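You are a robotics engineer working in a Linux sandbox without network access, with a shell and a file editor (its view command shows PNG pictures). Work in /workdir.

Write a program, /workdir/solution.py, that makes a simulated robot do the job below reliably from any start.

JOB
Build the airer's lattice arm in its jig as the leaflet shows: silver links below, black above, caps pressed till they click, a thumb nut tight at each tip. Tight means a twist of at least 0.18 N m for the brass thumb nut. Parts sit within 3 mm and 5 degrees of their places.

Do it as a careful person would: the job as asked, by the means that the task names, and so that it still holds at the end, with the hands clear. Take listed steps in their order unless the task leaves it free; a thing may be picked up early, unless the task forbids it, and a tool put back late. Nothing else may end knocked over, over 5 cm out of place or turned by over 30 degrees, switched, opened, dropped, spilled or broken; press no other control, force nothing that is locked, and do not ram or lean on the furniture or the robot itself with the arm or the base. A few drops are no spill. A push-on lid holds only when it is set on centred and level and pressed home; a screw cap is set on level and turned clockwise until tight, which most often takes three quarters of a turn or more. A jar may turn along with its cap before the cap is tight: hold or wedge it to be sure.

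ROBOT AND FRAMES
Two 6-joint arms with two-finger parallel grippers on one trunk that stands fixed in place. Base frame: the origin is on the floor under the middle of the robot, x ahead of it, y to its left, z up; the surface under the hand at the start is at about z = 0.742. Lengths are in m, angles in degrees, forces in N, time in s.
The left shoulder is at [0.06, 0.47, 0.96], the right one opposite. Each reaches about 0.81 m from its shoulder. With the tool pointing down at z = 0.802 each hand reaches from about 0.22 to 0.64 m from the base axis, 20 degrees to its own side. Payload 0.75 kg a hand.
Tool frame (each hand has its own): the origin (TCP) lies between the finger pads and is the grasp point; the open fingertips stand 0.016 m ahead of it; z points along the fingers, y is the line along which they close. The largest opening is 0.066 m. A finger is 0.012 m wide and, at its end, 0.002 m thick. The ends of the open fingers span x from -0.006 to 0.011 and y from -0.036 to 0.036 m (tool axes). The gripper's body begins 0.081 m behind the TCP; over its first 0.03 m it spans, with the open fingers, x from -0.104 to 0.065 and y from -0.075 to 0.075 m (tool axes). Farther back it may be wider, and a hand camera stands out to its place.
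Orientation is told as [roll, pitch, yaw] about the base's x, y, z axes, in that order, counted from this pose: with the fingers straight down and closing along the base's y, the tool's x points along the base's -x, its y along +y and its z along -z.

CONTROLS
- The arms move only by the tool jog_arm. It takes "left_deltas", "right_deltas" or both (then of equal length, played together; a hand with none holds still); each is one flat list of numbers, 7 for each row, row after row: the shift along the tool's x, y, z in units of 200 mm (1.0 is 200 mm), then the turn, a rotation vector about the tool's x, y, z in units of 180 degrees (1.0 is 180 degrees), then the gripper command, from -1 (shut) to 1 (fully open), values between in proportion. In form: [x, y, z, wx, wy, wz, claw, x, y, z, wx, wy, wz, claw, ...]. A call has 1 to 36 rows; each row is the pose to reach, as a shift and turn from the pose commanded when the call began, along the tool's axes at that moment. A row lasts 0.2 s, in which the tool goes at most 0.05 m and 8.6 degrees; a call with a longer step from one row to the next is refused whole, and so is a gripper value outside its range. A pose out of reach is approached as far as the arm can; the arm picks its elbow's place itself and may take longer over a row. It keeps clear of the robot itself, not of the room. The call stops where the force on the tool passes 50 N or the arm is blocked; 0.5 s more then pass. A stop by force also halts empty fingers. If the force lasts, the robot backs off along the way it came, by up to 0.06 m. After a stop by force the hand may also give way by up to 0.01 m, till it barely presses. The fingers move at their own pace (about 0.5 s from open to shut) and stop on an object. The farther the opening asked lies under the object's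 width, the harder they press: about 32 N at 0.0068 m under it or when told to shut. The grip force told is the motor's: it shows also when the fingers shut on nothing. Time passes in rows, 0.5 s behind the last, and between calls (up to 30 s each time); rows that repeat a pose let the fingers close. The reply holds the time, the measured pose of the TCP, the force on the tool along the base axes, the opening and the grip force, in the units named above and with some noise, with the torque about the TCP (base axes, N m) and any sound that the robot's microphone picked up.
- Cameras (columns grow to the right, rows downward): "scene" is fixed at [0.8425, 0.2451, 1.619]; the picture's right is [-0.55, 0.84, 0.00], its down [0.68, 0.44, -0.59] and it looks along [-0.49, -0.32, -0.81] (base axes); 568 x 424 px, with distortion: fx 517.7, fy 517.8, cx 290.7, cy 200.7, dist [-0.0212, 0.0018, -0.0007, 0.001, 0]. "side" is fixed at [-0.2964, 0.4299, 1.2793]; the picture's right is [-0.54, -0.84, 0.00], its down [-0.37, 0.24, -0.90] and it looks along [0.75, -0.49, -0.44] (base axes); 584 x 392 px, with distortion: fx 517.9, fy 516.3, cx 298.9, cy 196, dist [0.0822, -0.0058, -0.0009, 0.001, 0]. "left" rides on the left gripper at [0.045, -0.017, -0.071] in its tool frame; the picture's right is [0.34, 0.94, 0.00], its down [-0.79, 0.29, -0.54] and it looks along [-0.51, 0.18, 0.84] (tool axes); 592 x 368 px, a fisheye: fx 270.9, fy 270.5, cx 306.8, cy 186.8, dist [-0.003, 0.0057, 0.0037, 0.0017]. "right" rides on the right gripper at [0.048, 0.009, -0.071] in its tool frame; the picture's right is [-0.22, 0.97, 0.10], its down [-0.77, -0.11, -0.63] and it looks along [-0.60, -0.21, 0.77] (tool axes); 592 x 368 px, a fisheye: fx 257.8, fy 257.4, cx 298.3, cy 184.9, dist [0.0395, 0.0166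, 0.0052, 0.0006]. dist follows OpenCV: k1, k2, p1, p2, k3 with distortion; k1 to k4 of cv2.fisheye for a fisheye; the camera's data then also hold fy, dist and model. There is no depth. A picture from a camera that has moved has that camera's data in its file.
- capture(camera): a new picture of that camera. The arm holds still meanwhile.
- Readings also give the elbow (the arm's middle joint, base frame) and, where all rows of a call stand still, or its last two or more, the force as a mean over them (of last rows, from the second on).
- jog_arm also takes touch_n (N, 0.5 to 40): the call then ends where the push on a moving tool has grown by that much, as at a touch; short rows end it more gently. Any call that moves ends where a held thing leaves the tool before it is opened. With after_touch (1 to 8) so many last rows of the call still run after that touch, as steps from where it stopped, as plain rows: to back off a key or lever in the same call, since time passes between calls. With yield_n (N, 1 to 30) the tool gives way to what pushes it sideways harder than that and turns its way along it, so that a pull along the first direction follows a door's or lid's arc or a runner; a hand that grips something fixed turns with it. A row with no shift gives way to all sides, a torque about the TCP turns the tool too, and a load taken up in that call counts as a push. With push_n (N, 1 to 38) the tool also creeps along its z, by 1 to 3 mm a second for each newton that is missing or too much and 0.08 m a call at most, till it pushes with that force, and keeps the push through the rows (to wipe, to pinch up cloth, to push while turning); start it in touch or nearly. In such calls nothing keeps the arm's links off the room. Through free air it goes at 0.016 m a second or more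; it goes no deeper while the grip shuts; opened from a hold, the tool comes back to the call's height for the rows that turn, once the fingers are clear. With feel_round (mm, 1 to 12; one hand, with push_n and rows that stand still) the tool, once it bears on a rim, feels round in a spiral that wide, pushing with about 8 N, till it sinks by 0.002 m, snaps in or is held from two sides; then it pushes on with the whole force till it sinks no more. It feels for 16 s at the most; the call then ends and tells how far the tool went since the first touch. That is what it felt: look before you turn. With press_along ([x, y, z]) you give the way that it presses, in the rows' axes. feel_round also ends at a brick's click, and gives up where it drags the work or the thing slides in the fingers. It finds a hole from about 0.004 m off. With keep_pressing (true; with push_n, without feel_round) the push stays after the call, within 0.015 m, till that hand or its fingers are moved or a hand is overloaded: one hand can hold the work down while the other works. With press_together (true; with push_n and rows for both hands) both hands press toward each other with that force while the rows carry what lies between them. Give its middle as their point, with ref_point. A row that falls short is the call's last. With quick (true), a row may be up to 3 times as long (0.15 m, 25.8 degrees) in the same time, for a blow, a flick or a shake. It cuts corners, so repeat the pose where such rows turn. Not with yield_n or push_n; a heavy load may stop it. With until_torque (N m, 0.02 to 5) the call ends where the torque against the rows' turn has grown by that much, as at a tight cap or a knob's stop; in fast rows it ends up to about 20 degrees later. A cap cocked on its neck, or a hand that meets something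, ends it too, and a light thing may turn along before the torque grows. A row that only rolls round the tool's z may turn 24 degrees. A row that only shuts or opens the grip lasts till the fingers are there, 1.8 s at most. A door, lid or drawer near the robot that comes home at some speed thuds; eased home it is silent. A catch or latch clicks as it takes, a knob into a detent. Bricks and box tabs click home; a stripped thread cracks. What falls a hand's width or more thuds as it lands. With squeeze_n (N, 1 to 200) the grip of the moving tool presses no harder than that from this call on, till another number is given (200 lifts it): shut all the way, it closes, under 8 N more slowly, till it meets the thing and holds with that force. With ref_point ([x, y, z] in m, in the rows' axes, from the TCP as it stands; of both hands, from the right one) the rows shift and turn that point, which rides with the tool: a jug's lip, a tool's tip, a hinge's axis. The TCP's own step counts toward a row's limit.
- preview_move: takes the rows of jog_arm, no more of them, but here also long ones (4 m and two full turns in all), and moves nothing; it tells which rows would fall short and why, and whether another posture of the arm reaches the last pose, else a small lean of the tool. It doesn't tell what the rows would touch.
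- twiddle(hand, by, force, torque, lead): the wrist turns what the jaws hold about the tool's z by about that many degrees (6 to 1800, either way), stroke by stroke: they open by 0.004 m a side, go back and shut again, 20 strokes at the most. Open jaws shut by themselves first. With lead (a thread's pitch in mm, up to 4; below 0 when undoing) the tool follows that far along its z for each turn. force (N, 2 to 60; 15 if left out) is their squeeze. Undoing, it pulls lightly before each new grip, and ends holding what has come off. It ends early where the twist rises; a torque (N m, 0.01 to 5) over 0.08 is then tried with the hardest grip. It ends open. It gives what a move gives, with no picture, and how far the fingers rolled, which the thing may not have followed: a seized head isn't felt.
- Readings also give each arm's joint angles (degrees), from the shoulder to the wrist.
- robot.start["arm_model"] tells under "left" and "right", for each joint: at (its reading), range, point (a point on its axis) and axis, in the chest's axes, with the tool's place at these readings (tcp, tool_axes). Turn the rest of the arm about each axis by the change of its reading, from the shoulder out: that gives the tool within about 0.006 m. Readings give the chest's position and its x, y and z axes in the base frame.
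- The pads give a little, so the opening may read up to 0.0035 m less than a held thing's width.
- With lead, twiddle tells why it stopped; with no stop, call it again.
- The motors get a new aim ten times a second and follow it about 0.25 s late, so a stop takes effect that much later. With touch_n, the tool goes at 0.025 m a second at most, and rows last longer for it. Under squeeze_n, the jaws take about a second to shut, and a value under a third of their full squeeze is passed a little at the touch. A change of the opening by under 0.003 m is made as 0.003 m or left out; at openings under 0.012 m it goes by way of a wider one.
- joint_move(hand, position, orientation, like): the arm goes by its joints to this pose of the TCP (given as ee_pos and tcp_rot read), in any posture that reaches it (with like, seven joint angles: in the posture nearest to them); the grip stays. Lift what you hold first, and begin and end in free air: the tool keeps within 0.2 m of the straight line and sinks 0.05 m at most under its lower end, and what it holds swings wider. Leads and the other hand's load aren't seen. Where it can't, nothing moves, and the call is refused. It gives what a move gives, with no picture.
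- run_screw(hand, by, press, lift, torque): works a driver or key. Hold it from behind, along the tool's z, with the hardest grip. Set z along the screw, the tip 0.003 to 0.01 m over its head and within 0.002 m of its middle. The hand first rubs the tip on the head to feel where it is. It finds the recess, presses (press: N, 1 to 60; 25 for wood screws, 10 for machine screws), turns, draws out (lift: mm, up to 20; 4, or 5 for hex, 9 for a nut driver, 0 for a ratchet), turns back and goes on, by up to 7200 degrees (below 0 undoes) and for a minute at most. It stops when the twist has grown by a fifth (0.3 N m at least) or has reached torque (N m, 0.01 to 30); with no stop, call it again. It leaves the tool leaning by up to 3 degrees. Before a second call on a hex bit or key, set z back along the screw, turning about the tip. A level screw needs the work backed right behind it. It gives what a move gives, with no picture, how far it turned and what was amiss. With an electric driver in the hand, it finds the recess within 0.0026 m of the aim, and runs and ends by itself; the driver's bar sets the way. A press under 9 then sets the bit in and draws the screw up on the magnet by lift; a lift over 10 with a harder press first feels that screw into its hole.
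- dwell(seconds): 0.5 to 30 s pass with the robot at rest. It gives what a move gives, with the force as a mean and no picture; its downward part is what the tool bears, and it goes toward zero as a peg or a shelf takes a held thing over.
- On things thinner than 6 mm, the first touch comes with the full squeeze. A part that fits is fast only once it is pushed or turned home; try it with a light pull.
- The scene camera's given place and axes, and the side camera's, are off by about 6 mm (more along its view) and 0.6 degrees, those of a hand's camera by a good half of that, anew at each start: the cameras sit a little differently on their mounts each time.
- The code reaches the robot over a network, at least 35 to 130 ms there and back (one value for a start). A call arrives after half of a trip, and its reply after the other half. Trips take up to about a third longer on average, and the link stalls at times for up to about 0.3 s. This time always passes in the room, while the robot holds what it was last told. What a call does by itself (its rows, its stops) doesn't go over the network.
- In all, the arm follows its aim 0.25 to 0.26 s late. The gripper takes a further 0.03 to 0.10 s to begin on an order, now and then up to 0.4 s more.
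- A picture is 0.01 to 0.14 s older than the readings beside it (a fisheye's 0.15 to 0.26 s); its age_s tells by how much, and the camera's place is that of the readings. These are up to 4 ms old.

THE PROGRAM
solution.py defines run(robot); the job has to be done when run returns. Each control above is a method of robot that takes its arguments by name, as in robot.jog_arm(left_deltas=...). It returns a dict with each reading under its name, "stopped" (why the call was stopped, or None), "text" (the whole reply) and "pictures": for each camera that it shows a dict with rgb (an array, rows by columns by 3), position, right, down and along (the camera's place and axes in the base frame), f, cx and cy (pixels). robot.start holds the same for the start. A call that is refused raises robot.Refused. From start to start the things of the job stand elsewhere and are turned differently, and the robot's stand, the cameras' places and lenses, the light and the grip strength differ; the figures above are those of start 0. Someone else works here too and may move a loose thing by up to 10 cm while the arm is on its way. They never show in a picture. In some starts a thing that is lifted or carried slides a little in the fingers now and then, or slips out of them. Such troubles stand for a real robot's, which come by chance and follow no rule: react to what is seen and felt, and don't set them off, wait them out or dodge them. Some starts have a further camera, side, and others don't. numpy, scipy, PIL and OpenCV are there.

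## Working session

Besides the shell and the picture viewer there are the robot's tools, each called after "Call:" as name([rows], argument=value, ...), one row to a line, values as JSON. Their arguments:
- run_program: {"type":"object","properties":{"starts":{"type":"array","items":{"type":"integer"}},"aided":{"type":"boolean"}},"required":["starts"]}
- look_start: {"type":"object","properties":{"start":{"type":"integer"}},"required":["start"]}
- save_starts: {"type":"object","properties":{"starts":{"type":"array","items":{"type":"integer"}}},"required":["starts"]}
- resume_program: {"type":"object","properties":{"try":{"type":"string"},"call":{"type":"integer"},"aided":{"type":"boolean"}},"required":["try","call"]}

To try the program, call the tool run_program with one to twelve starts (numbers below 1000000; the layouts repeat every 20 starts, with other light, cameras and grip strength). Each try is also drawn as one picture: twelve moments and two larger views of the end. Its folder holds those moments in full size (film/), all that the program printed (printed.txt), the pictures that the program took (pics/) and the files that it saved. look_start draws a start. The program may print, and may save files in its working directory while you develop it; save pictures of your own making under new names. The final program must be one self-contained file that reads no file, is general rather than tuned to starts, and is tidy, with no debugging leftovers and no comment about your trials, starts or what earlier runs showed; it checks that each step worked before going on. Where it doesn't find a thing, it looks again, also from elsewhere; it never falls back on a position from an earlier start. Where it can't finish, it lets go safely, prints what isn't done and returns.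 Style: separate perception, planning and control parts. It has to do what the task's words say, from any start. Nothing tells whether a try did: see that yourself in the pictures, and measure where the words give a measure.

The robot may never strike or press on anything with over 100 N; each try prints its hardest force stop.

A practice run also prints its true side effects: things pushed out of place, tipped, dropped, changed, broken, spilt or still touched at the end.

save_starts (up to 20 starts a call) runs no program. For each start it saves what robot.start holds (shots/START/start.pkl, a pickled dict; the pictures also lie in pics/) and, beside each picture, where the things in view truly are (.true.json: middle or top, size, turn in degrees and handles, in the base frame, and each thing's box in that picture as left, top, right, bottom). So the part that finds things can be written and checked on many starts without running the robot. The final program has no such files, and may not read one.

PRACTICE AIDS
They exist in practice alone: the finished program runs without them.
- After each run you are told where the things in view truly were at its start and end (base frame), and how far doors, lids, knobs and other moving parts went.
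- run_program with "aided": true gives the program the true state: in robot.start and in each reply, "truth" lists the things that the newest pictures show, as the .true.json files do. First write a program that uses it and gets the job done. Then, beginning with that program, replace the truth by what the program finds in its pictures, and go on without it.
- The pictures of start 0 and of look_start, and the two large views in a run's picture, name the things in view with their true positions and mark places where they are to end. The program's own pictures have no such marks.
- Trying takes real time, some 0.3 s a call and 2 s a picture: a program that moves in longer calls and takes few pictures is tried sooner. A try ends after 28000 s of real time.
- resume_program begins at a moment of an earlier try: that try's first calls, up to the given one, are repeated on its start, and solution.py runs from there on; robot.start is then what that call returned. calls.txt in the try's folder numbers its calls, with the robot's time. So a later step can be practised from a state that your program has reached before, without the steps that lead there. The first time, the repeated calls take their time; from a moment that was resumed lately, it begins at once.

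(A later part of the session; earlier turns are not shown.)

Call:
run_program(starts=[45,46,47,48,49,50,51,52,53,54,55,56])

```text
start 45: the program ran to its end; ended at 1695 s after 1161 calls; force stops 0; side effects: none; picture: runs/035_start45/film.png
truly, at the start (base frame, m): long silver link middle [0.546, 0.312, 0.778], turned -102.0 degrees; long silver link middle [0.495, 0.325, 0.778], turned -117.0 degrees; short silver link middle [0.457, 0.327, 0.779], turned 63.0 degrees; short silver link middle [0.415, 0.327, 0.779], turned -112.0 degrees; long black link middle [0.503, -0.286, 0.773], turned -95.0 degrees; long black link middle [0.456, -0.287, 0.773], turned 86.0 degrees; short black link middle [0.412, -0.284, 0.773], turned 89.0 degrees; short black link middle [0.361, -0.276, 0.773], turned 90.0 degrees; red pivot cap middle [0.361, 0.101, 0.763], turned 120.0 degrees; red pivot cap middle [0.371, 0.058, 0.763], turned 75.0 degrees; red pivot cap middle [0.387, 0.023, 0.763], turned -26.0 degrees; red pivot cap middle [0.344, -0.112, 0.763], turned -137.0 degrees; red pivot cap middle [0.421, 0.112, 0.763], turned -164.0 degrees; red pivot cap middle [0.421, 0.062, 0.763], turned -31.0 degrees; brass thumb nut middle [0.418, 0.247, 0.763], turned -160.0 degrees; red pivot cap middle [0.409, -0.018, 0.763], turned -2.0 degrees
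truly, at the end (base frame, m): long silver link middle [0.505, -0.039, 0.783], turned -55.0 degrees; long silver link middle [0.514, 0.072, 0.783], turned 125.0 degrees; short silver link middle [0.475, -0.12, 0.784], turned 124.0 degrees; short silver link middle [0.545, 0.153, 0.784], turned -56.0 degrees; long black link middle [0.514, 0.072, 0.783], turned -135.0 degrees; long black link middle [0.505, -0.039, 0.783], turned 45.0 degrees; short black link middle [0.521, -0.125, 0.783], turned 44.0 degrees; short black link middle [0.498, 0.157, 0.783], turned -135.0 degrees; red pivot cap middle [0.472, 0.131, 0.792], turned -155.0 degrees; red pivot cap middle [0.556, 0.013, 0.792], turned 74.0 degrees; red pivot cap middle [0.464, 0.02, 0.792], turned -28.0 degrees; red pivot cap middle [0.454, -0.09, 0.792], turned -156.0 degrees; red pivot cap middle [0.565, 0.123, 0.792], turned -152.0 degrees; red pivot cap middle [0.514, 0.072, 0.792], turned -17.0 degrees; brass thumb nut middle [0.524, 0.183, 0.791], turned -118.0 degrees; red pivot cap middle [0.505, -0.039, 0.792], turned -20.0 degrees
The lattice arm is built: 8 links seated, 8 caps clicked, 2 thumb nuts tight.

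start 46: the program ran to its end; ended at 1615 s after 1181 calls; force stops 0; side effects: none; picture: runs/035_start46/film.png
truly, at the start (base frame, m): long silver link middle [0.464, 0.306, 0.772], turned 97.0 degrees; long silver link middle [0.393, 0.316, 0.772], turned 87.0 degrees; short silver link middle [0.358, 0.304, 0.773], turned -84.0 degrees; short silver link middle [0.321, 0.305, 0.773], turned 107.0 degrees; long black link middle [0.522, -0.313, 0.767], turned -76.0 degrees; long black link middle [0.471, -0.322, 0.767], turned -87.0 degrees; short black link middle [0.425, -0.329, 0.767], turned 107.0 degrees; short black link middle [0.378, -0.334, 0.767], turned -62.0 degrees; red pivot cap middle [0.268, 0.105, 0.747], turned -19.0 degrees; red pivot cap middle [0.282, -0.026, 0.747], turned -178.0 degrees; red pivot cap middle [0.329, -0.074, 0.758], turned -12.0 degrees; red pivot cap middle [0.339, -0.107, 0.758], turned -48.0 degrees; red pivot cap middle [0.34, 0.07, 0.758], turned -55.0 degrees; red pivot cap middle [0.327, -0.005, 0.758], turned -153.0 degrees; brass thumb nut middle [0.304, 0.158, 0.758], turned 5.0 degrees; red pivot cap middle [0.365, -0.06, 0.758], turned -50.0 degrees
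truly, at the end (base frame, m): long silver link middle [0.458, 0.051, 0.777], turned 137.0 degrees; long silver link middle [0.471, -0.057, 0.777], turned 136.0 degrees; short silver link middle [0.471, 0.135, 0.779], turned -43.0 degrees; short silver link middle [0.457, -0.141, 0.779], turned 136.0 degrees; long black link middle [0.471, -0.057, 0.778], turned -123.0 degrees; long black link middle [0.458, 0.051, 0.778], turned -123.0 degrees; short black link middle [0.426, 0.13, 0.778], turned 57.0 degrees; short black link middle [0.502, -0.136, 0.778], turned 55.0 degrees; red pivot cap middle [0.497, 0.111, 0.786], turned -19.0 degrees; red pivot cap middle [0.51, 0.003, 0.786], turned 152.0 degrees; red pivot cap middle [0.471, -0.057, 0.786], turned -29.0 degrees; red pivot cap middle [0.523, -0.106, 0.786], turned -49.0 degrees; red pivot cap middle [0.406, 0.1, 0.786], turned -114.0 degrees; red pivot cap middle [0.458, 0.051, 0.786], turned -144.0 degrees; brass thumb nut middle [0.445, 0.159, 0.785], turned -86.0 degrees; red pivot cap middle [0.419, -0.008, 0.786], turned -55.0 degrees
The lattice arm is built: 8 links seated, 8 caps clicked, 2 thumb nuts tight.

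start 47: the program ran to its end; ended at 1625 s after 1146 calls; force stops 0; side effects: none; picture: runs/035_start47/film.png
truly, at the start (base frame, m): long silver link middle [0.504, 0.37, 0.767], turned 83.0 degrees; long silver link middle [0.451, 0.37, 0.767], turned 90.0 degrees; short silver link middle [0.393, 0.353, 0.768], turned 100.0 degrees; short silver link middle [0.35, 0.36, 0.768], turned 90.0 degrees; long black link middle [0.493, -0.236, 0.761], turned -84.0 degrees; long black link middle [0.445, -0.232, 0.761], turned -85.0 degrees; short black link middle [0.398, -0.229, 0.761], turned -60.0 degrees; short black link middle [0.353, -0.235, 0.761], turned 112.0 degrees; red pivot cap middle [0.298, 0.218, 0.741], turned -132.0 degrees; red pivot cap middle [0.313, 0.139, 0.752], turned -145.0 degrees; red pivot cap middle [0.295, 0.051, 0.741], turned -78.0 degrees; red pivot cap middle [0.347, -0.096, 0.752], turned -20.0 degrees; red pivot cap middle [0.363, 0.226, 0.752], turned -175.0 degrees; red pivot cap middle [0.375, 0.127, 0.752], turned -29.0 degrees; brass thumb nut middle [0.322, 0.255, 0.752], turned -117.0 degrees; red pivot cap middle [0.35, 0.014, 0.752], turned 111.0 degrees
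truly, at the end (base frame, m): long silver link middle [0.472, 0.124, 0.774], turned 130.0 degrees; long silver link middle [0.471, 0.004, 0.774], turned 130.0 degrees; short silver link middle [0.445, -0.086, 0.775], turned 129.0 degrees; short silver link middle [0.497, 0.215, 0.775], turned -51.0 degrees; long black link middle [0.471, 0.124, 0.774], turned -130.0 degrees; long black link middle [0.471, 0.004, 0.774], turned -130.0 degrees; short black link middle [0.496, -0.086, 0.774], turned -131.0 degrees; short black link middle [0.447, 0.215, 0.774], turned 49.0 degrees; red pivot cap middle [0.42, -0.055, 0.783], turned 161.0 degrees; red pivot cap middle [0.421, 0.185, 0.783], turned -39.0 degrees; red pivot cap middle [0.522, 0.064, 0.783], turned -125.0 degrees; red pivot cap middle [0.522, -0.056, 0.783], turned -36.0 degrees; red pivot cap middle [0.522, 0.184, 0.783], turned -86.0 degrees; red pivot cap middle [0.472, 0.124, 0.783], turned 64.0 degrees; brass thumb nut middle [0.472, 0.245, 0.782], turned 77.0 degrees; red pivot cap middle [0.421, 0.064, 0.783], turned 48.0 degrees
The lattice arm is built: 8 links seated, 8 caps clicked, 2 thumb nuts tight.

start 48: the program ran to its end; ended at 1777 s after 1356 calls; force stops 0; side effects: none; picture: runs/035_start48/film.png
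truly, at the start (base frame, m): long silver link middle [0.471, 0.304, 0.772], turned 103.0 degrees; long silver link middle [0.42, 0.285, 0.772], turned 100.0 degrees; short silver link middle [0.371, 0.279, 0.773], turned 90.0 degrees; short silver link middle [0.339, 0.282, 0.773], turned -89.0 degrees; long black link middle [0.549, -0.29, 0.767], turned -86.0 degrees; long black link middle [0.499, -0.3, 0.767], turned 90.0 degrees; short black link middle [0.448, -0.308, 0.767], turned 72.0 degrees; short black link middle [0.394, -0.315, 0.767], turned -107.0 degrees; red pivot cap middle [0.295, 0.044, 0.747], turned -154.0 degrees; red pivot cap middle [0.307, 0.008, 0.747], turned -4.0 degrees; red pivot cap middle [0.381, -0.072, 0.758], turned 160.0 degrees; red pivot cap middle [0.31, -0.067, 0.747], turned -173.0 degrees; red pivot cap middle [0.382, 0.08, 0.758], turned -177.0 degrees; red pivot cap middle [0.367, -0.013, 0.758], turned 110.0 degrees; brass thumb nut middle [0.313, 0.115, 0.758], turned 48.0 degrees; red pivot cap middle [0.363, -0.049, 0.758], turned 124.0 degrees
truly, at the end (base frame, m): long silver link middle [0.496, -0.059, 0.778], turned 137.0 degrees; long silver link middle [0.483, 0.053, 0.778], turned 137.0 degrees; short silver link middle [0.497, 0.138, 0.779], turned -44.0 degrees; short silver link middle [0.482, -0.144, 0.779], turned 136.0 degrees; long black link middle [0.483, 0.052, 0.779], turned -123.0 degrees; long black link middle [0.496, -0.058, 0.779], turned 57.0 degrees; short black link middle [0.449, 0.133, 0.778], turned 56.0 degrees; short black link middle [0.528, -0.139, 0.778], turned -124.0 degrees; red pivot cap middle [0.43, 0.102, 0.787], turned 82.0 degrees; red pivot cap middle [0.483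, 0.053, 0.787], turned -50.0 degrees; red pivot cap middle [0.549, -0.109, 0.787], turned 158.0 degrees; red pivot cap middle [0.496, -0.059, 0.787], turned -157.0 degrees; red pivot cap middle [0.523, 0.112, 0.787], turned 151.0 degrees; red pivot cap middle [0.535, 0.003, 0.787], turned 110.0 degrees; brass thumb nut middle [0.47, 0.163, 0.786], turned -108.0 degrees; red pivot cap middle [0.443, -0.009, 0.787], turned 120.0 degrees
The lattice arm is built: 8 links seated, 8 caps clicked, 2 thumb nuts tight.

start 49: the program ran to its end; ended at 1639 s after 1176 calls; force stops 0; side effects: none; picture: runs/035_start49/film.png
truly, at the start (base frame, m): long silver link middle [0.514, 0.27, 0.765], turned -100.0 degrees; long silver link middle [0.465, 0.269, 0.765], turned 66.0 degrees; short silver link middle [0.409, 0.283, 0.766], turned -95.0 degrees; short silver link middle [0.37, 0.29, 0.766], turned 75.0 degrees; long black link middle [0.448, -0.327, 0.76], turned 77.0 degrees; long black link middle [0.405, -0.323, 0.76], turned -99.0 degrees; short black link middle [0.355, -0.313, 0.76], turned -103.0 degrees; short black link middle [0.312, -0.313, 0.76], turned 65.0 degrees; red pivot cap middle [0.32, 0.1, 0.752], turned 85.0 degrees; red pivot cap middle [0.298, -0.021, 0.752], turned -72.0 degrees; red pivot cap middle [0.331, -0.078, 0.752], turned -52.0 degrees; red pivot cap middle [0.295, -0.135, 0.752], turned -156.0 degrees; red pivot cap middle [0.337, 0.051, 0.752], turned 179.0 degrees; red pivot cap middle [0.337, 0.014, 0.752], turned 49.0 degrees; brass thumb nut middle [0.324, 0.168, 0.751], turned 21.0 degrees; red pivot cap middle [0.353, -0.025, 0.752], turned -148.0 degrees
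truly, at the end (base frame, m): long silver link middle [0.453, -0.079, 0.772], turned -55.0 degrees; long silver link middle [0.463, 0.035, 0.772], turned -55.0 degrees; short silver link middle [0.494, 0.118, 0.773], turned -56.0 degrees; short silver link middle [0.422, -0.161, 0.773], turned 125.0 degrees; long black link middle [0.463, 0.035, 0.772], turned 45.0 degrees; long black link middle [0.453, -0.078, 0.772], turned -135.0 degrees; short black link middle [0.447, 0.122, 0.772], turned 44.0 degrees; short black link middle [0.469, -0.165, 0.772], turned 44.0 degrees; red pivot cap middle [0.515, 0.087, 0.781], turned 36.0 degrees; red pivot cap middle [0.411, -0.018, 0.781], turned -91.0 degrees; red pivot cap middle [0.453, -0.079, 0.781], turned -65.0 degrees; red pivot cap middle [0.401, -0.13, 0.781], turned -171.0 degrees; red pivot cap middle [0.421, 0.096, 0.781], turned 102.0 degrees; red pivot cap middle [0.463, 0.035, 0.781], turned 71.0 degrees; brass thumb nut middle [0.473, 0.148, 0.78], turned -53.0 degrees; red pivot cap middle [0.505, -0.026, 0.781], turned -166.0 degrees
The lattice arm is built: 8 links seated, 8 caps clicked, 2 thumb nuts tight.

start 50: the program ran to its end; ended at 1749 s after 1308 calls; force stops 0; side effects: none; picture: runs/035_start50/film.png
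truly, at the start (base frame, m): long silver link middle [0.463, 0.318, 0.78], turned -90.0 degrees; long silver link middle [0.428, 0.33, 0.78], turned 92.0 degrees; short silver link middle [0.394, 0.334, 0.782], turned 96.0 degrees; short silver link middle [0.35, 0.326, 0.782], turned -77.0 degrees; long black link middle [0.499, -0.288, 0.776], turned -82.0 degrees; long black link middle [0.449, -0.286, 0.776], turned -83.0 degrees; short black link middle [0.394, -0.29, 0.776], turned 107.0 degrees; short black link middle [0.346, -0.289, 0.776], turned 87.0 degrees; red pivot cap middle [0.312, 0.102, 0.766], turned 16.0 degrees; red pivot cap middle [0.307, 0.059, 0.766], turned 115.0 degrees; red pivot cap middle [0.302, 0.022, 0.766], turned 53.0 degrees; red pivot cap middle [0.312, -0.155, 0.766], turned 70.0 degrees; red pivot cap middle [0.344, 0.112, 0.766], turned 173.0 degrees; red pivot cap middle [0.341, 0.067, 0.766], turned 160.0 degrees; brass thumb nut middle [0.326, 0.205, 0.766], turned 119.0 degrees; red pivot cap middle [0.346, -0.063, 0.766], turned 120.0 degrees
truly, at the end (base frame, m): long silver link middle [0.465, 0.076, 0.785], turned 131.0 degrees; long silver link middle [0.467, -0.035, 0.785], turned 131.0 degrees; short silver link middle [0.487, 0.158, 0.787], turned -49.0 degrees; short silver link middle [0.446, -0.118, 0.787], turned 130.0 degrees; long black link middle [0.465, 0.076, 0.786], turned -129.0 degrees; long black link middle [0.467, -0.035, 0.786], turned 51.0 degrees; short black link middle [0.491, -0.117, 0.786], turned 51.0 degrees; short black link middle [0.44, 0.158, 0.786], turned -130.0 degrees; red pivot cap middle [0.418, 0.13, 0.794], turned 112.0 degrees; red pivot cap middle [0.512, 0.021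, 0.794], turned 134.0 degrees; red pivot cap middle [0.42, 0.019, 0.794], turned 50.0 degrees; red pivot cap middle [0.422, -0.09, 0.794], turned 48.0 degrees; red pivot cap middle [0.511, 0.131, 0.794], turned 122.0 degrees; red pivot cap middle [0.465, 0.076, 0.794], turned 100.0 degrees; brass thumb nut middle [0.464, 0.185, 0.795], turned -141.0 degrees; red pivot cap middle [0.467, -0.035, 0.794], turned 104.0 degrees
The lattice arm is built: 8 links seated, 8 caps clicked, 2 thumb nuts tight.

start 51: the program ran to its end; ended at 1724 s after 1249 calls; force stops 0; side effects: none; picture: runs/035_start51/film.png
truly, at the start (base frame, m): long silver link middle [0.452, 0.222, 0.777], turned 87.0 degrees; long silver link middle [0.405, 0.217, 0.777], turned 89.0 degrees; short silver link middle [0.373, 0.227, 0.778], turned 88.0 degrees; short silver link middle [0.34, 0.223, 0.778], turned 84.0 degrees; long black link middle [0.448, -0.387, 0.772], turned 75.0 degrees; long black link middle [0.408, -0.383, 0.772], turned -108.0 degrees; short black link middle [0.361, -0.382, 0.772], turned -88.0 degrees; short black link middle [0.308, -0.378, 0.772], turned 98.0 degrees; red pivot cap middle [0.279, -0.009, 0.763], turned 169.0 degrees; red pivot cap middle [0.301, -0.024, 0.763], turned -132.0 degrees; red pivot cap middle [0.266, -0.108, 0.751], turned -1.0 degrees; red pivot cap middle [0.259, -0.143, 0.751], turned 83.0 degrees; red pivot cap middle [0.337, -0.001, 0.763], turned 67.0 degrees; red pivot cap middle [0.342, -0.034, 0.763], turned 8.0 degrees; brass thumb nut middle [0.271, 0.128, 0.756], turned 148.0 degrees; red pivot cap middle [0.345, -0.078, 0.763], turned 65.0 degrees
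truly, at the end (base frame, m): long silver link middle [0.435, -0.133, 0.782], turned 128.0 degrees; long silver link middle [0.438, -0.025, 0.782], turned 128.0 degrees; short silver link middle [0.41, -0.214, 0.783], turned 128.0 degrees; short silver link middle [0.463, 0.056, 0.783], turned -52.0 degrees; long black link middle [0.438, -0.025, 0.782], turned 49.0 degrees; long black link middle [0.435, -0.134, 0.782], turned -131.0 degrees; short black link middle [0.417, 0.058, 0.782], turned -132.0 degrees; short black link middle [0.456, -0.216, 0.782], turned 48.0 degrees; red pivot cap middle [0.394, 0.031, 0.79], turned 107.0 degrees; red pivot cap middle [0.438, -0.025, 0.79], turned -150.0 degrees; red pivot cap middle [0.388, -0.186, 0.79], turned 45.0 degrees; red pivot cap middle [0.435, -0.133, 0.79], turned 126.0 degrees; red pivot cap middle [0.485, 0.028, 0.79], turned 47.0 degrees; red pivot cap middle [0.482, -0.08, 0.79], turned -7.0 degrees; brass thumb nut middle [0.442, 0.084, 0.79], turned -162.0 degrees; red pivot cap middle [0.391, -0.078, 0.79], turned 52.0 degrees
The lattice arm is built: 8 links seated, 8 caps clicked, 2 thumb nuts tight.

start 52: the program ran to its end; ended at 1672 s after 1186 calls; force stops 0; side effects: none; picture: runs/035_start52/film.png
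truly, at the start (base frame, m): long silver link middle [0.453, 0.332, 0.774], turned 97.0 degrees; long silver link middle [0.395, 0.327, 0.774], turned -89.0 degrees; short silver link middle [0.347, 0.322, 0.776], turned -65.0 degrees; short silver link middle [0.3, 0.317, 0.776], turned 96.0 degrees; long black link middle [0.503, -0.288, 0.769], turned -93.0 degrees; long black link middle [0.455, -0.294, 0.769], turned 100.0 degrees; short black link middle [0.415, -0.296, 0.769], turned 84.0 degrees; short black link middle [0.366, -0.299, 0.769], turned -81.0 degrees; red pivot cap middle [0.266, 0.067, 0.75], turned 96.0 degrees; red pivot cap middle [0.305, 0.068, 0.76], turned 90.0 degrees; red pivot cap middle [0.274, -0.055, 0.749], turned 74.0 degrees; red pivot cap middle [0.348, -0.114, 0.76], turned 135.0 degrees; red pivot cap middle [0.335, 0.118, 0.76], turned -163.0 degrees; red pivot cap middle [0.329, 0.045, 0.76], turned 28.0 degrees; brass thumb nut middle [0.323, 0.18, 0.76], turned -173.0 degrees; red pivot cap middle [0.34, 0.0, 0.76], turned 118.0 degrees
truly, at the end (base frame, m): long silver link middle [0.458, -0.043, 0.782], turned 136.0 degrees; long silver link middle [0.445, 0.082, 0.782], turned -44.0 degrees; short silver link middle [0.441, -0.138, 0.784], turned 135.0 degrees; short silver link middle [0.462, 0.177, 0.784], turned -45.0 degrees; long black link middle [0.445, 0.081, 0.783], turned -124.0 degrees; long black link middle [0.458, -0.042, 0.783], turned 56.0 degrees; short black link middle [0.409, 0.173, 0.783], turned 55.0 degrees; short black link middle [0.494, -0.133, 0.783], turned -125.0 degrees; red pivot cap middle [0.387, 0.139, 0.792], turned -125.0 degrees; red pivot cap middle [0.445, 0.082, 0.792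], turned 16.0 degrees; red pivot cap middle [0.458, -0.043, 0.792], turned 44.0 degrees; red pivot cap middle [0.412, -0.109, 0.792], turned 136.0 degrees; red pivot cap middle [0.49, 0.149, 0.792], turned 136.0 degrees; red pivot cap middle [0.503, 0.025, 0.792], turned 44.0 degrees; brass thumb nut middle [0.433, 0.206, 0.791], turned -172.0 degrees; red pivot cap middle [0.4, 0.014, 0.792], turned 102.0 degrees
The lattice arm is built: 8 links seated, 8 caps clicked, 2 thumb nuts tight.

start 53: the program ran to its end; ended at 1780 s after 1290 calls; force stops 0; side effects: none; picture: runs/035_start53/film.png
truly, at the start (base frame, m): long silver link middle [0.534, 0.262, 0.773], turned 91.0 degrees; long silver link middle [0.454, 0.276, 0.773], turned -100.0 degrees; short silver link middle [0.421, 0.268, 0.774], turned 80.0 degrees; short silver link middle [0.371, 0.279, 0.774], turned 85.0 degrees; long black link middle [0.464, -0.324, 0.768], turned 75.0 degrees; long black link middle [0.416, -0.324, 0.768], turned 70.0 degrees; short black link middle [0.369, -0.316, 0.768], turned 71.0 degrees; short black link middle [0.321, -0.313, 0.768], turned 72.0 degrees; red pivot cap middle [0.333, 0.091, 0.758], turned -153.0 degrees; red pivot cap middle [0.312, -0.003, 0.758], turned -14.0 degrees; red pivot cap middle [0.314, -0.103, 0.758], turned -122.0 degrees; red pivot cap middle [0.276, -0.172, 0.747], turned -101.0 degrees; red pivot cap middle [0.379, 0.125, 0.758], turned 47.0 degrees; red pivot cap middle [0.366, -0.001, 0.758], turned -78.0 degrees; brass thumb nut middle [0.382, 0.164, 0.758], turned 148.0 degrees; red pivot cap middle [0.373, -0.047, 0.758], turned -68.0 degrees
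truly, at the end (base frame, m): long silver link middle [0.463, -0.086, 0.779], turned 125.0 degrees; long silver link middle [0.474, 0.03, 0.779], turned -55.0 degrees; short silver link middle [0.506, 0.115, 0.78], turned -56.0 degrees; short silver link middle [0.431, -0.171, 0.78], turned 124.0 degrees; long black link middle [0.463, -0.085, 0.779], turned 45.0 degrees; long black link middle [0.474, 0.03, 0.779], turned 45.0 degrees; short black link middle [0.48, -0.175, 0.779], turned 44.0 degrees; short black link middle [0.458, 0.119, 0.779], turned 44.0 degrees; red pivot cap middle [0.431, 0.093, 0.788], turned -48.0 degrees; red pivot cap middle [0.518, -0.032, 0.788], turned -41.0 degrees; red pivot cap middle [0.507, -0.148, 0.788], turned -140.0 degrees; red pivot cap middle [0.463, -0.086, 0.788], turned -38.0 degrees; red pivot cap middle [0.528, 0.083, 0.788], turned 59.0 degrees; red pivot cap middle [0.474, 0.03, 0.788], turned -65.0 degrees; brass thumb nut middle [0.485, 0.146, 0.787], turned -121.0 degrees; red pivot cap middle [0.42, -0.023, 0.788], turned -69.0 degrees
The lattice arm is built: 8 links seated, 8 caps clicked, 2 thumb nuts tight.

start 54: the program ran to its end; ended at 2079 s after 1490 calls; force stops 0; side effects: none; picture: runs/035_start54/film.png
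truly, at the start (base frame, m): long silver link middle [0.517, 0.318, 0.777], turned 92.0 degrees; long silver link middle [0.469, 0.326, 0.777], turned 87.0 degrees; short silver link middle [0.422, 0.329, 0.778], turned 66.0 degrees; short silver link middle [0.376, 0.332, 0.778], turned 87.0 degrees; long black link middle [0.481, -0.298, 0.772], turned -91.0 degrees; long black link middle [0.436, -0.301, 0.772], turned -77.0 degrees; short black link middle [0.388, -0.3, 0.772], turned 78.0 degrees; short black link middle [0.337, -0.29, 0.772], turned -92.0 degrees; red pivot cap middle [0.323, 0.11, 0.763], turned -50.0 degrees; red pivot cap middle [0.308, 0.076, 0.751], turned 53.0 degrees; red pivot cap middle [0.291, 0.027, 0.751], turned 46.0 degrees; red pivot cap middle [0.291, -0.077, 0.751], turned 68.0 degrees; red pivot cap middle [0.388, 0.139, 0.763], turned 2.0 degrees; red pivot cap middle [0.384, 0.043, 0.763], turned -132.0 degrees; brass thumb nut middle [0.352, 0.167, 0.762], turned 22.0 degrees; red pivot cap middle [0.366, -0.019, 0.763], turned -111.0 degrees
truly, at the end (base frame, m): long silver link middle [0.473, -0.043, 0.782], turned 127.0 degrees; long silver link middle [0.48, 0.068, 0.782], turned 126.0 degrees; short silver link middle [0.507, 0.149, 0.784], turned -54.0 degrees; short silver link middle [0.445, -0.124, 0.784], turned 126.0 degrees; long black link middle [0.48, 0.067, 0.783], turned -133.0 degrees; long black link middle [0.473, -0.043, 0.783], turned -133.0 degrees; short black link middle [0.491, -0.127, 0.783], turned 46.0 degrees; short black link middle [0.461, 0.152, 0.783], turned 47.0 degrees; red pivot cap middle [0.437, 0.126, 0.791], turned 36.0 degrees; red pivot cap middle [0.48, 0.068, 0.791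], turned 18.0 degrees; red pivot cap middle [0.43, 0.015, 0.791], turned 31.0 degrees; red pivot cap middle [0.517, -0.101, 0.791], turned 70.0 degrees; red pivot cap middle [0.529, 0.12, 0.791], turned 30.0 degrees; red pivot cap middle [0.523, 0.01, 0.791], turned -159.0 degrees; brass thumb nut middle [0.486, 0.178, 0.79], turned 164.0 degrees; red pivot cap middle [0.473, -0.043, 0.791], turned -126.0 degrees
The lattice arm is built: 8 links seated, 8 caps clicked, 2 thumb nuts tight.

start 55: the program ran to its end; ended at 2817 s after 1924 calls; force stops 0; side effects: lattice jig was pushed out of place; picture: runs/035_start55/film.png
truly, at the start (base frame, m): long silver link middle [0.49, 0.295, 0.764], turned 83.0 degrees; long silver link middle [0.451, 0.284, 0.764], turned 82.0 degrees; short silver link middle [0.4, 0.296, 0.765], turned 77.0 degrees; short silver link middle [0.334, 0.3, 0.765], turned 72.0 degrees; long black link middle [0.484, -0.307, 0.758], turned -81.0 degrees; long black link middle [0.438, -0.308, 0.758], turned 92.0 degrees; short black link middle [0.39, -0.313, 0.758], turned -75.0 degrees; short black link middle [0.343, -0.313, 0.758], turned -59.0 degrees; red pivot cap middle [0.287, 0.126, 0.738], turned -127.0 degrees; red pivot cap middle [0.292, 0.011, 0.738], turned 139.0 degrees; red pivot cap middle [0.323, -0.062, 0.75], turned 117.0 degrees; red pivot cap middle [0.255, -0.156, 0.739], turned -120.0 degrees; red pivot cap middle [0.341, 0.101, 0.75], turned -136.0 degrees; red pivot cap middle [0.358, -0.001, 0.75], turned -61.0 degrees; brass thumb nut middle [0.333, 0.214, 0.749], turned 70.0 degrees; red pivot cap middle [0.359, -0.06, 0.75], turned 84.0 degrees
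truly, at the end (base frame, m): long silver link middle [0.391, 0.07, 0.772], turned 101.0 degrees; long silver link middle [0.33, -0.038, 0.772], turned 101.0 degrees; short silver link middle [0.262, -0.108, 0.773], turned 101.0 degrees; short silver link middle [0.459, 0.139, 0.773], turned -79.0 degrees; long black link middle [0.391, 0.07, 0.772], turned -159.0 degrees; long black link middle [0.33, -0.039, 0.772], turned 21.0 degrees; short black link middle [0.413, 0.164, 0.772], turned -159.0 degrees; short black link middle [0.307, -0.133, 0.772], turned 21.0 degrees; red pivot cap middle [0.466, 0.099, 0.782], turned 138.0 degrees; red pivot cap middle [0.391, 0.07, 0.782], turned 68.0 degrees; red pivot cap middle [0.346, -0.118, 0.782], turned 79.0 degrees; red pivot cap middle [0.315, 0.041, 0.782], turned 138.0 degrees; red pivot cap middle [0.375, 0.15, 0.782], turned -76.0 degrees; red pivot cap middle [0.407, -0.01, 0.782], turned -106.0 degrees; brass thumb nut middle [0.451, 0.179, 0.781], turned 127.0 degrees; red pivot cap middle [0.33, -0.038, 0.782], turned 40.0 degrees
Stopped: a thumb nut is on its stud but not tight.
Not fitted: 1 x thumb nut.

start 56: the program ran to its end; ended at 1812 s after 1261 calls; force stops 0; side effects: none; picture: runs/035_start56/film.png
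truly, at the start (base frame, m): long silver link middle [0.438, 0.397, 0.762], turned 84.0 degrees; long silver link middle [0.392, 0.391, 0.762], turned 94.0 degrees; short silver link middle [0.326, 0.396, 0.763], turned 101.0 degrees; short silver link middle [0.291, 0.388, 0.763], turned 96.0 degrees; long black link middle [0.495, -0.204, 0.757], turned 84.0 degrees; long black link middle [0.442, -0.208, 0.757], turned 92.0 degrees; short black link middle [0.397, -0.217, 0.757], turned -82.0 degrees; short black link middle [0.35, -0.221, 0.757], turned -84.0 degrees; red pivot cap middle [0.263, 0.06, 0.737], turned -71.0 degrees; red pivot cap middle [0.257, 0.112, 0.737], turned -128.0 degrees; red pivot cap middle [0.302, 0.052, 0.748], turned -154.0 degrees; red pivot cap middle [0.305, -0.031, 0.748], turned 163.0 degrees; red pivot cap middle [0.286, 0.218, 0.748], turned 103.0 degrees; red pivot cap middle [0.298, 0.11, 0.748], turned -86.0 degrees; brass thumb nut middle [0.273, 0.291, 0.748], turned -49.0 degrees; red pivot cap middle [0.33, 0.045, 0.748], turned 31.0 degrees
truly, at the end (base frame, m): long silver link middle [0.446, 0.039, 0.769], turned 136.0 degrees; long silver link middle [0.434, 0.155, 0.769], turned 136.0 degrees; short silver link middle [0.45, 0.244, 0.77], turned -45.0 degrees; short silver link middle [0.431, -0.05, 0.77], turned 136.0 degrees; long black link middle [0.434, 0.155, 0.769], turned 56.0 degrees; long black link middle [0.446, 0.039, 0.769], turned 56.0 degrees; short black link middle [0.48, -0.045, 0.769], turned -124.0 degrees; short black link middle [0.401, 0.24, 0.769], turned 56.0 degrees; red pivot cap middle [0.488, 0.102, 0.778], turned 177.0 degrees; red pivot cap middle [0.379, 0.208, 0.778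], turned 116.0 degrees; red pivot cap middle [0.392, 0.092, 0.778], turned 139.0 degrees; red pivot cap middle [0.404, -0.024, 0.778], turned 177.0 degrees; red pivot cap middle [0.477, 0.217, 0.778], turned -153.0 degrees; red pivot cap middle [0.434, 0.155, 0.778], turned -160.0 degrees; brass thumb nut middle [0.422, 0.271, 0.777], turned -154.0 degrees; red pivot cap middle [0.446, 0.039, 0.778], turned -33.0 degrees
The lattice arm is built: 8 links seated, 8 caps clicked, 2 thumb nuts tight.
```

View /workdir/runs/035_start55/film.png

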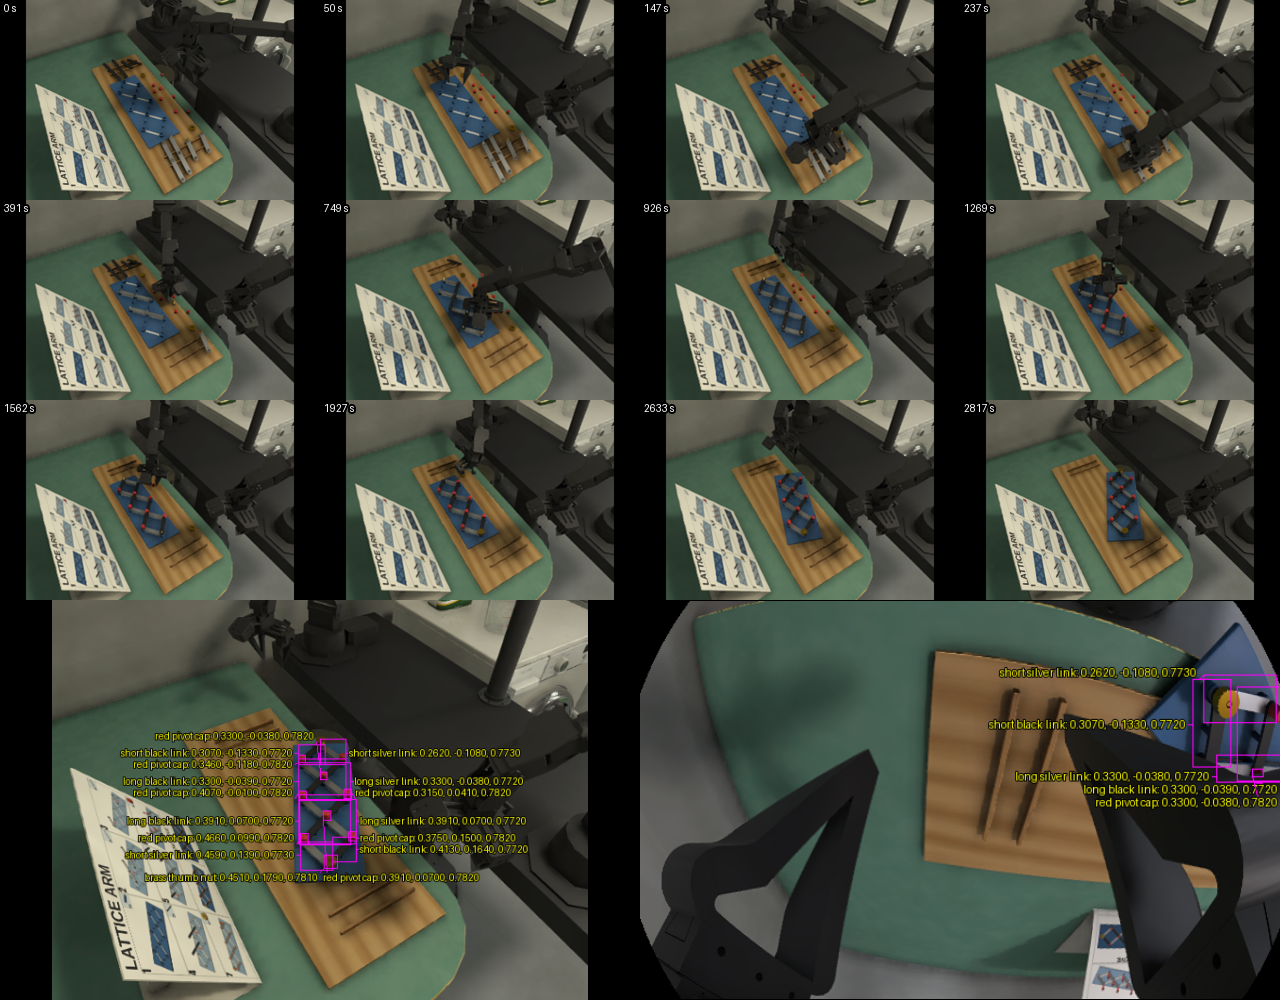

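```bash
cd /workdir; ls runs/035_start55 runs/035_start55/film; ls runs/035_start55/pics | wc -l; ls runs/035_start55/pics | tail -5; cat runs/035_start55/printed.txt; grep -c capture runs/035_start55/calls.txt; grep -n -v -E "jog_arm$|capture$" runs/035_start55/calls.txt | head -30
```

```text
runs/035_start55:
calls.txt
film
film.png
pics
printed.txt
solution.py

runs/035_start55/film:
00_0s.png
01_50s.png
02_147s.png
03_237s.png
04_391s.png
05_749s.png
06_926s.png
07_1269s.png
08_1562s.png
09_1927s.png
10_2633s.png
11_2817s.png
460
956_right.png
989_right.json
989_right.png
999_right.json
999_right.png
Stopped: a thumb nut is on its stud but not tight.
Not fitted: 1 x thumb nut.
226
1:1 0.8 s joint_move
3:3 5.0 s joint_move
56:56 140.1 s joint_move
```

```bash
cd /workdir && grep capture runs/035_start55/calls.txt | awk '$2>1380' | awk '{printf "%s(%s) ",$1,$2}'; echo; ls runs/035_start55/pics/*.png | sed 's/.*\///' | sort -n | tail -105 | tr '\n' ' '
```

```text
1012(1422.3) 1018(1428.8) 1041(1453.4) 1043(1456.2) 1045(1463.7) 1048(1476.3) 1051(1486.7) 1061(1496.2) 1084(1521.1) 1086(1524.0) 1088(1531.5) 1091(1544.2) 1094(1554.7) 1099(1560.2) 1119(1578.4) 1123(1584.6) 1143(1609.0) 1147(1613.8) 1152(1620.1) 1156(1626.9) 1166(1635.2) 1176(1643.3) 1189(1656.2) 1200(1678.8) 1211(1701.2) 1220(1722.1) 1233(1746.8) 1243(1768.6) 1253(1790.7) 1286(1831.0) 1312(1867.9) 1324(1878.8) 1347(1902.5) 1349(1906.3) 1351(1913.7) 1354(1927.0) 1356(1935.9) 1366(1945.5) 1386(1963.7) 1390(1969.9) 1415(1991.7) 1439(2024.4) 1463(2057.2) 1487(2089.8) 1511(2122.3) 1535(2154.9) 1559(2188.0) 1601(2234.2) 1612(2255.1) 1614(2258.4) 1616(2265.9) 1619(2280.4) 1621(2288.6) 1623(2291.6) 1625(2298.8) 1628(2312.1) 1630(2321.4) 1642(2332.1) 1655(2345.9) 1665(2365.5) 1667(2369.9) 1673(2379.8) 1675(2382.6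) 1677(2389.9) 1680(2403.8) 1682(2413.2) 1688(2418.7) 1711(2442.3) 1713(2445.1) 1715(2452.3) 1718(2465.8) 1720(2474.6) 1725(2479.2) 1747(2500.1) 1758(2522.0) 1760(2528.8) 1766(2541.7) 1768(2544.7) 1771(2553.7) 1774(2567.4) 1776(2575.7) 1779(2578.8) 1801(2599.6) 1811(2619.3) 1813(2622.8) 1819(2633.1) 1821(2637.3) 1823(2644.6) 1826(2658.4) 1828(2666.2) 1838(2674.8) 1860(2696.0) 1871(2717.1) 1873(2724.5) 1879(2738.0) 1881(2740.8) 1883(2747.3) 1886(2760.4) 1889(2770.8) 1892(2773.9) 1914(2795.1) 
989_right.png 999_right.png 1019_right.png 1023_right.png 1071_right.png 1077_right.png 1100_right.png 1102_right.png 1104_right.png 1107_left.png 1111_right.png 1121_right.png 1144_right.png 1146_right.png 1148_right.png 1151_left.png 1154_right.png 1159_right.png 1180_right.png 1184_right.png 1204_left.png 1208_left.png 1213_left.png 1217_left.png 1227_left.png 1237_left.png 1251_left.png 1262_left.png 1273_left.png 1282_left.png 1296_left.png 1306_left.png 1316_left.png 1350_left.png 1376_right.png 1388_right.png 1411_right.png 1413_right.png 1415_right.png 1419_right.png 1421_right.png 1431_right.png 1451_right.png 1455_right.png 1480_right.png 1504_right.png 1529_right.png 1553_right.png 1577_right.png 1602_right.png 1626_right.png 1668_right.png 1680_right.png 1682_right.png 1684_right.png 1687_right.png 1689_right.png 1691_right.png 1693_right.png 1696_right.png 1698_right.png 1710_right.png 1723_right.png 1733_right.png 1735_right.png 1742_right.png 1744_right.png 1746_right.png 1749_right.png 1751_right.png 1757_right.png 1780_right.png 1782_right.png 1784_right.png 1787_right.png 1789_right.png 1794_right.png 1817_right.png 1828_right.png 1830_right.png 1836_right.png 1838_right.png 1841_right.png 1844_right.png 1846_right.png 1849_right.png 1871_right.png 1881_right.png 1883_right.png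 1890_right.png 1892_right.png 1894_right.png 1897_right.png 1899_right.png 1909_right.png 1931_right.png 1942_right.png 1944_right.png 1950_right.png 1952_right.png 1954_right.png 1957_left.png 1960_right.png 1964_right.png 1986_right.png 
```

```bash
cd /workdir && cat > t91.py <<'E'
import cv2,sys,glob,numpy as np
run,a,b=sys.argv[1],int(sys.argv[2]),int(sys.argv[3]); n=int(sys.argv[4]) if len(sys.argv)>4 else 4
fs=sorted(glob.glob(f'runs/{run}/pics/*.png'),key=lambda f:int(f.split('/')[-1].split('_')[0])); ims=[]
for f in fs:
    k=int(f.split('/')[-1].split('_')[0])
    if a<=k<=b:
        im=cv2.imread(f); im=np.uint8(255*(im/255.)**.7); w=1600//n; im=cv2.resize(im,(w,int(w*.62)),interpolation=cv2.INTER_AREA); cv2.putText(im,f.split('/')[-1][:-4],(2,14),0,.5,(0,255,255)); ims.append(im)
while len(ims)%n: ims.append(ims[0]*0)
cv2.imwrite('v/a.png',np.vstack([np.hstack(ims[i:i+n]) for i in range(0,len(ims),n)]))
E
python t91.py 035_start55 1100 1217 4
```

```text
(no output)
```

View /workdir/v/a.png

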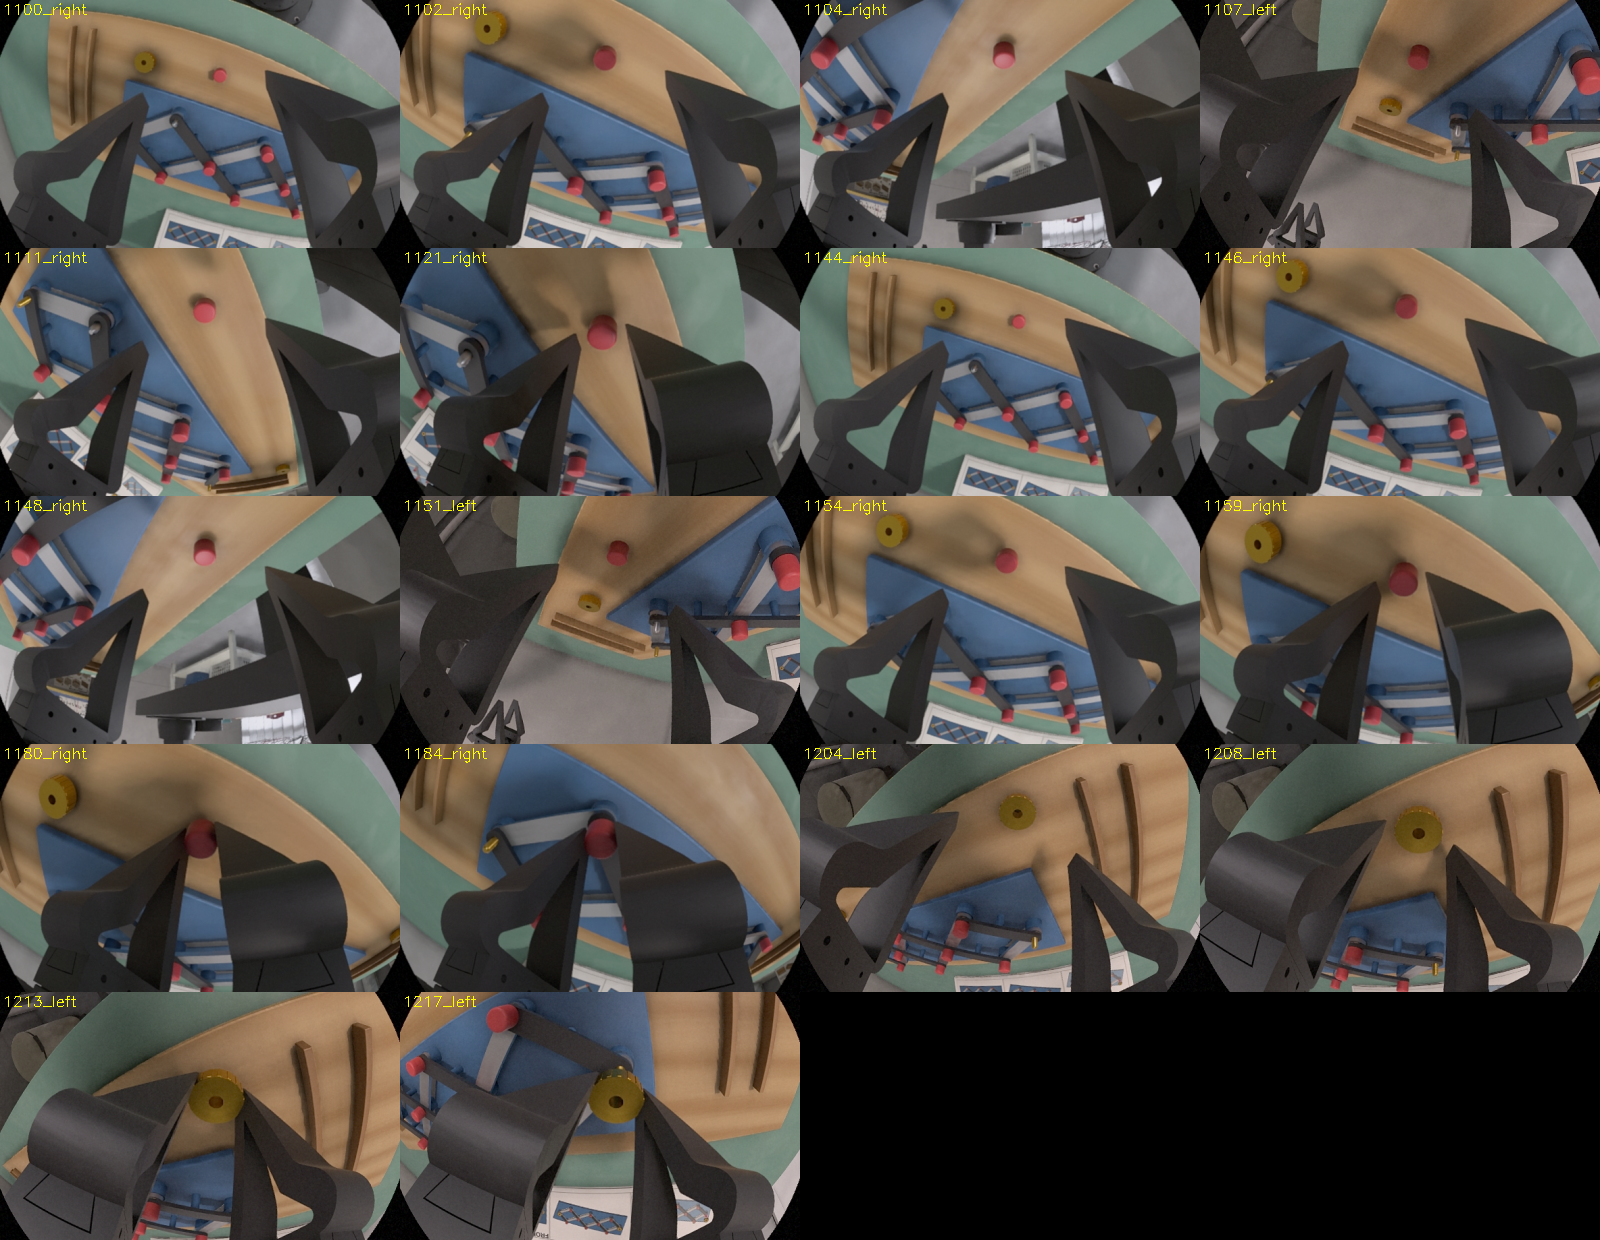

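```bash
cd /workdir && python t91.py 035_start55 1376 1684 4
```

```text
(no output)
```

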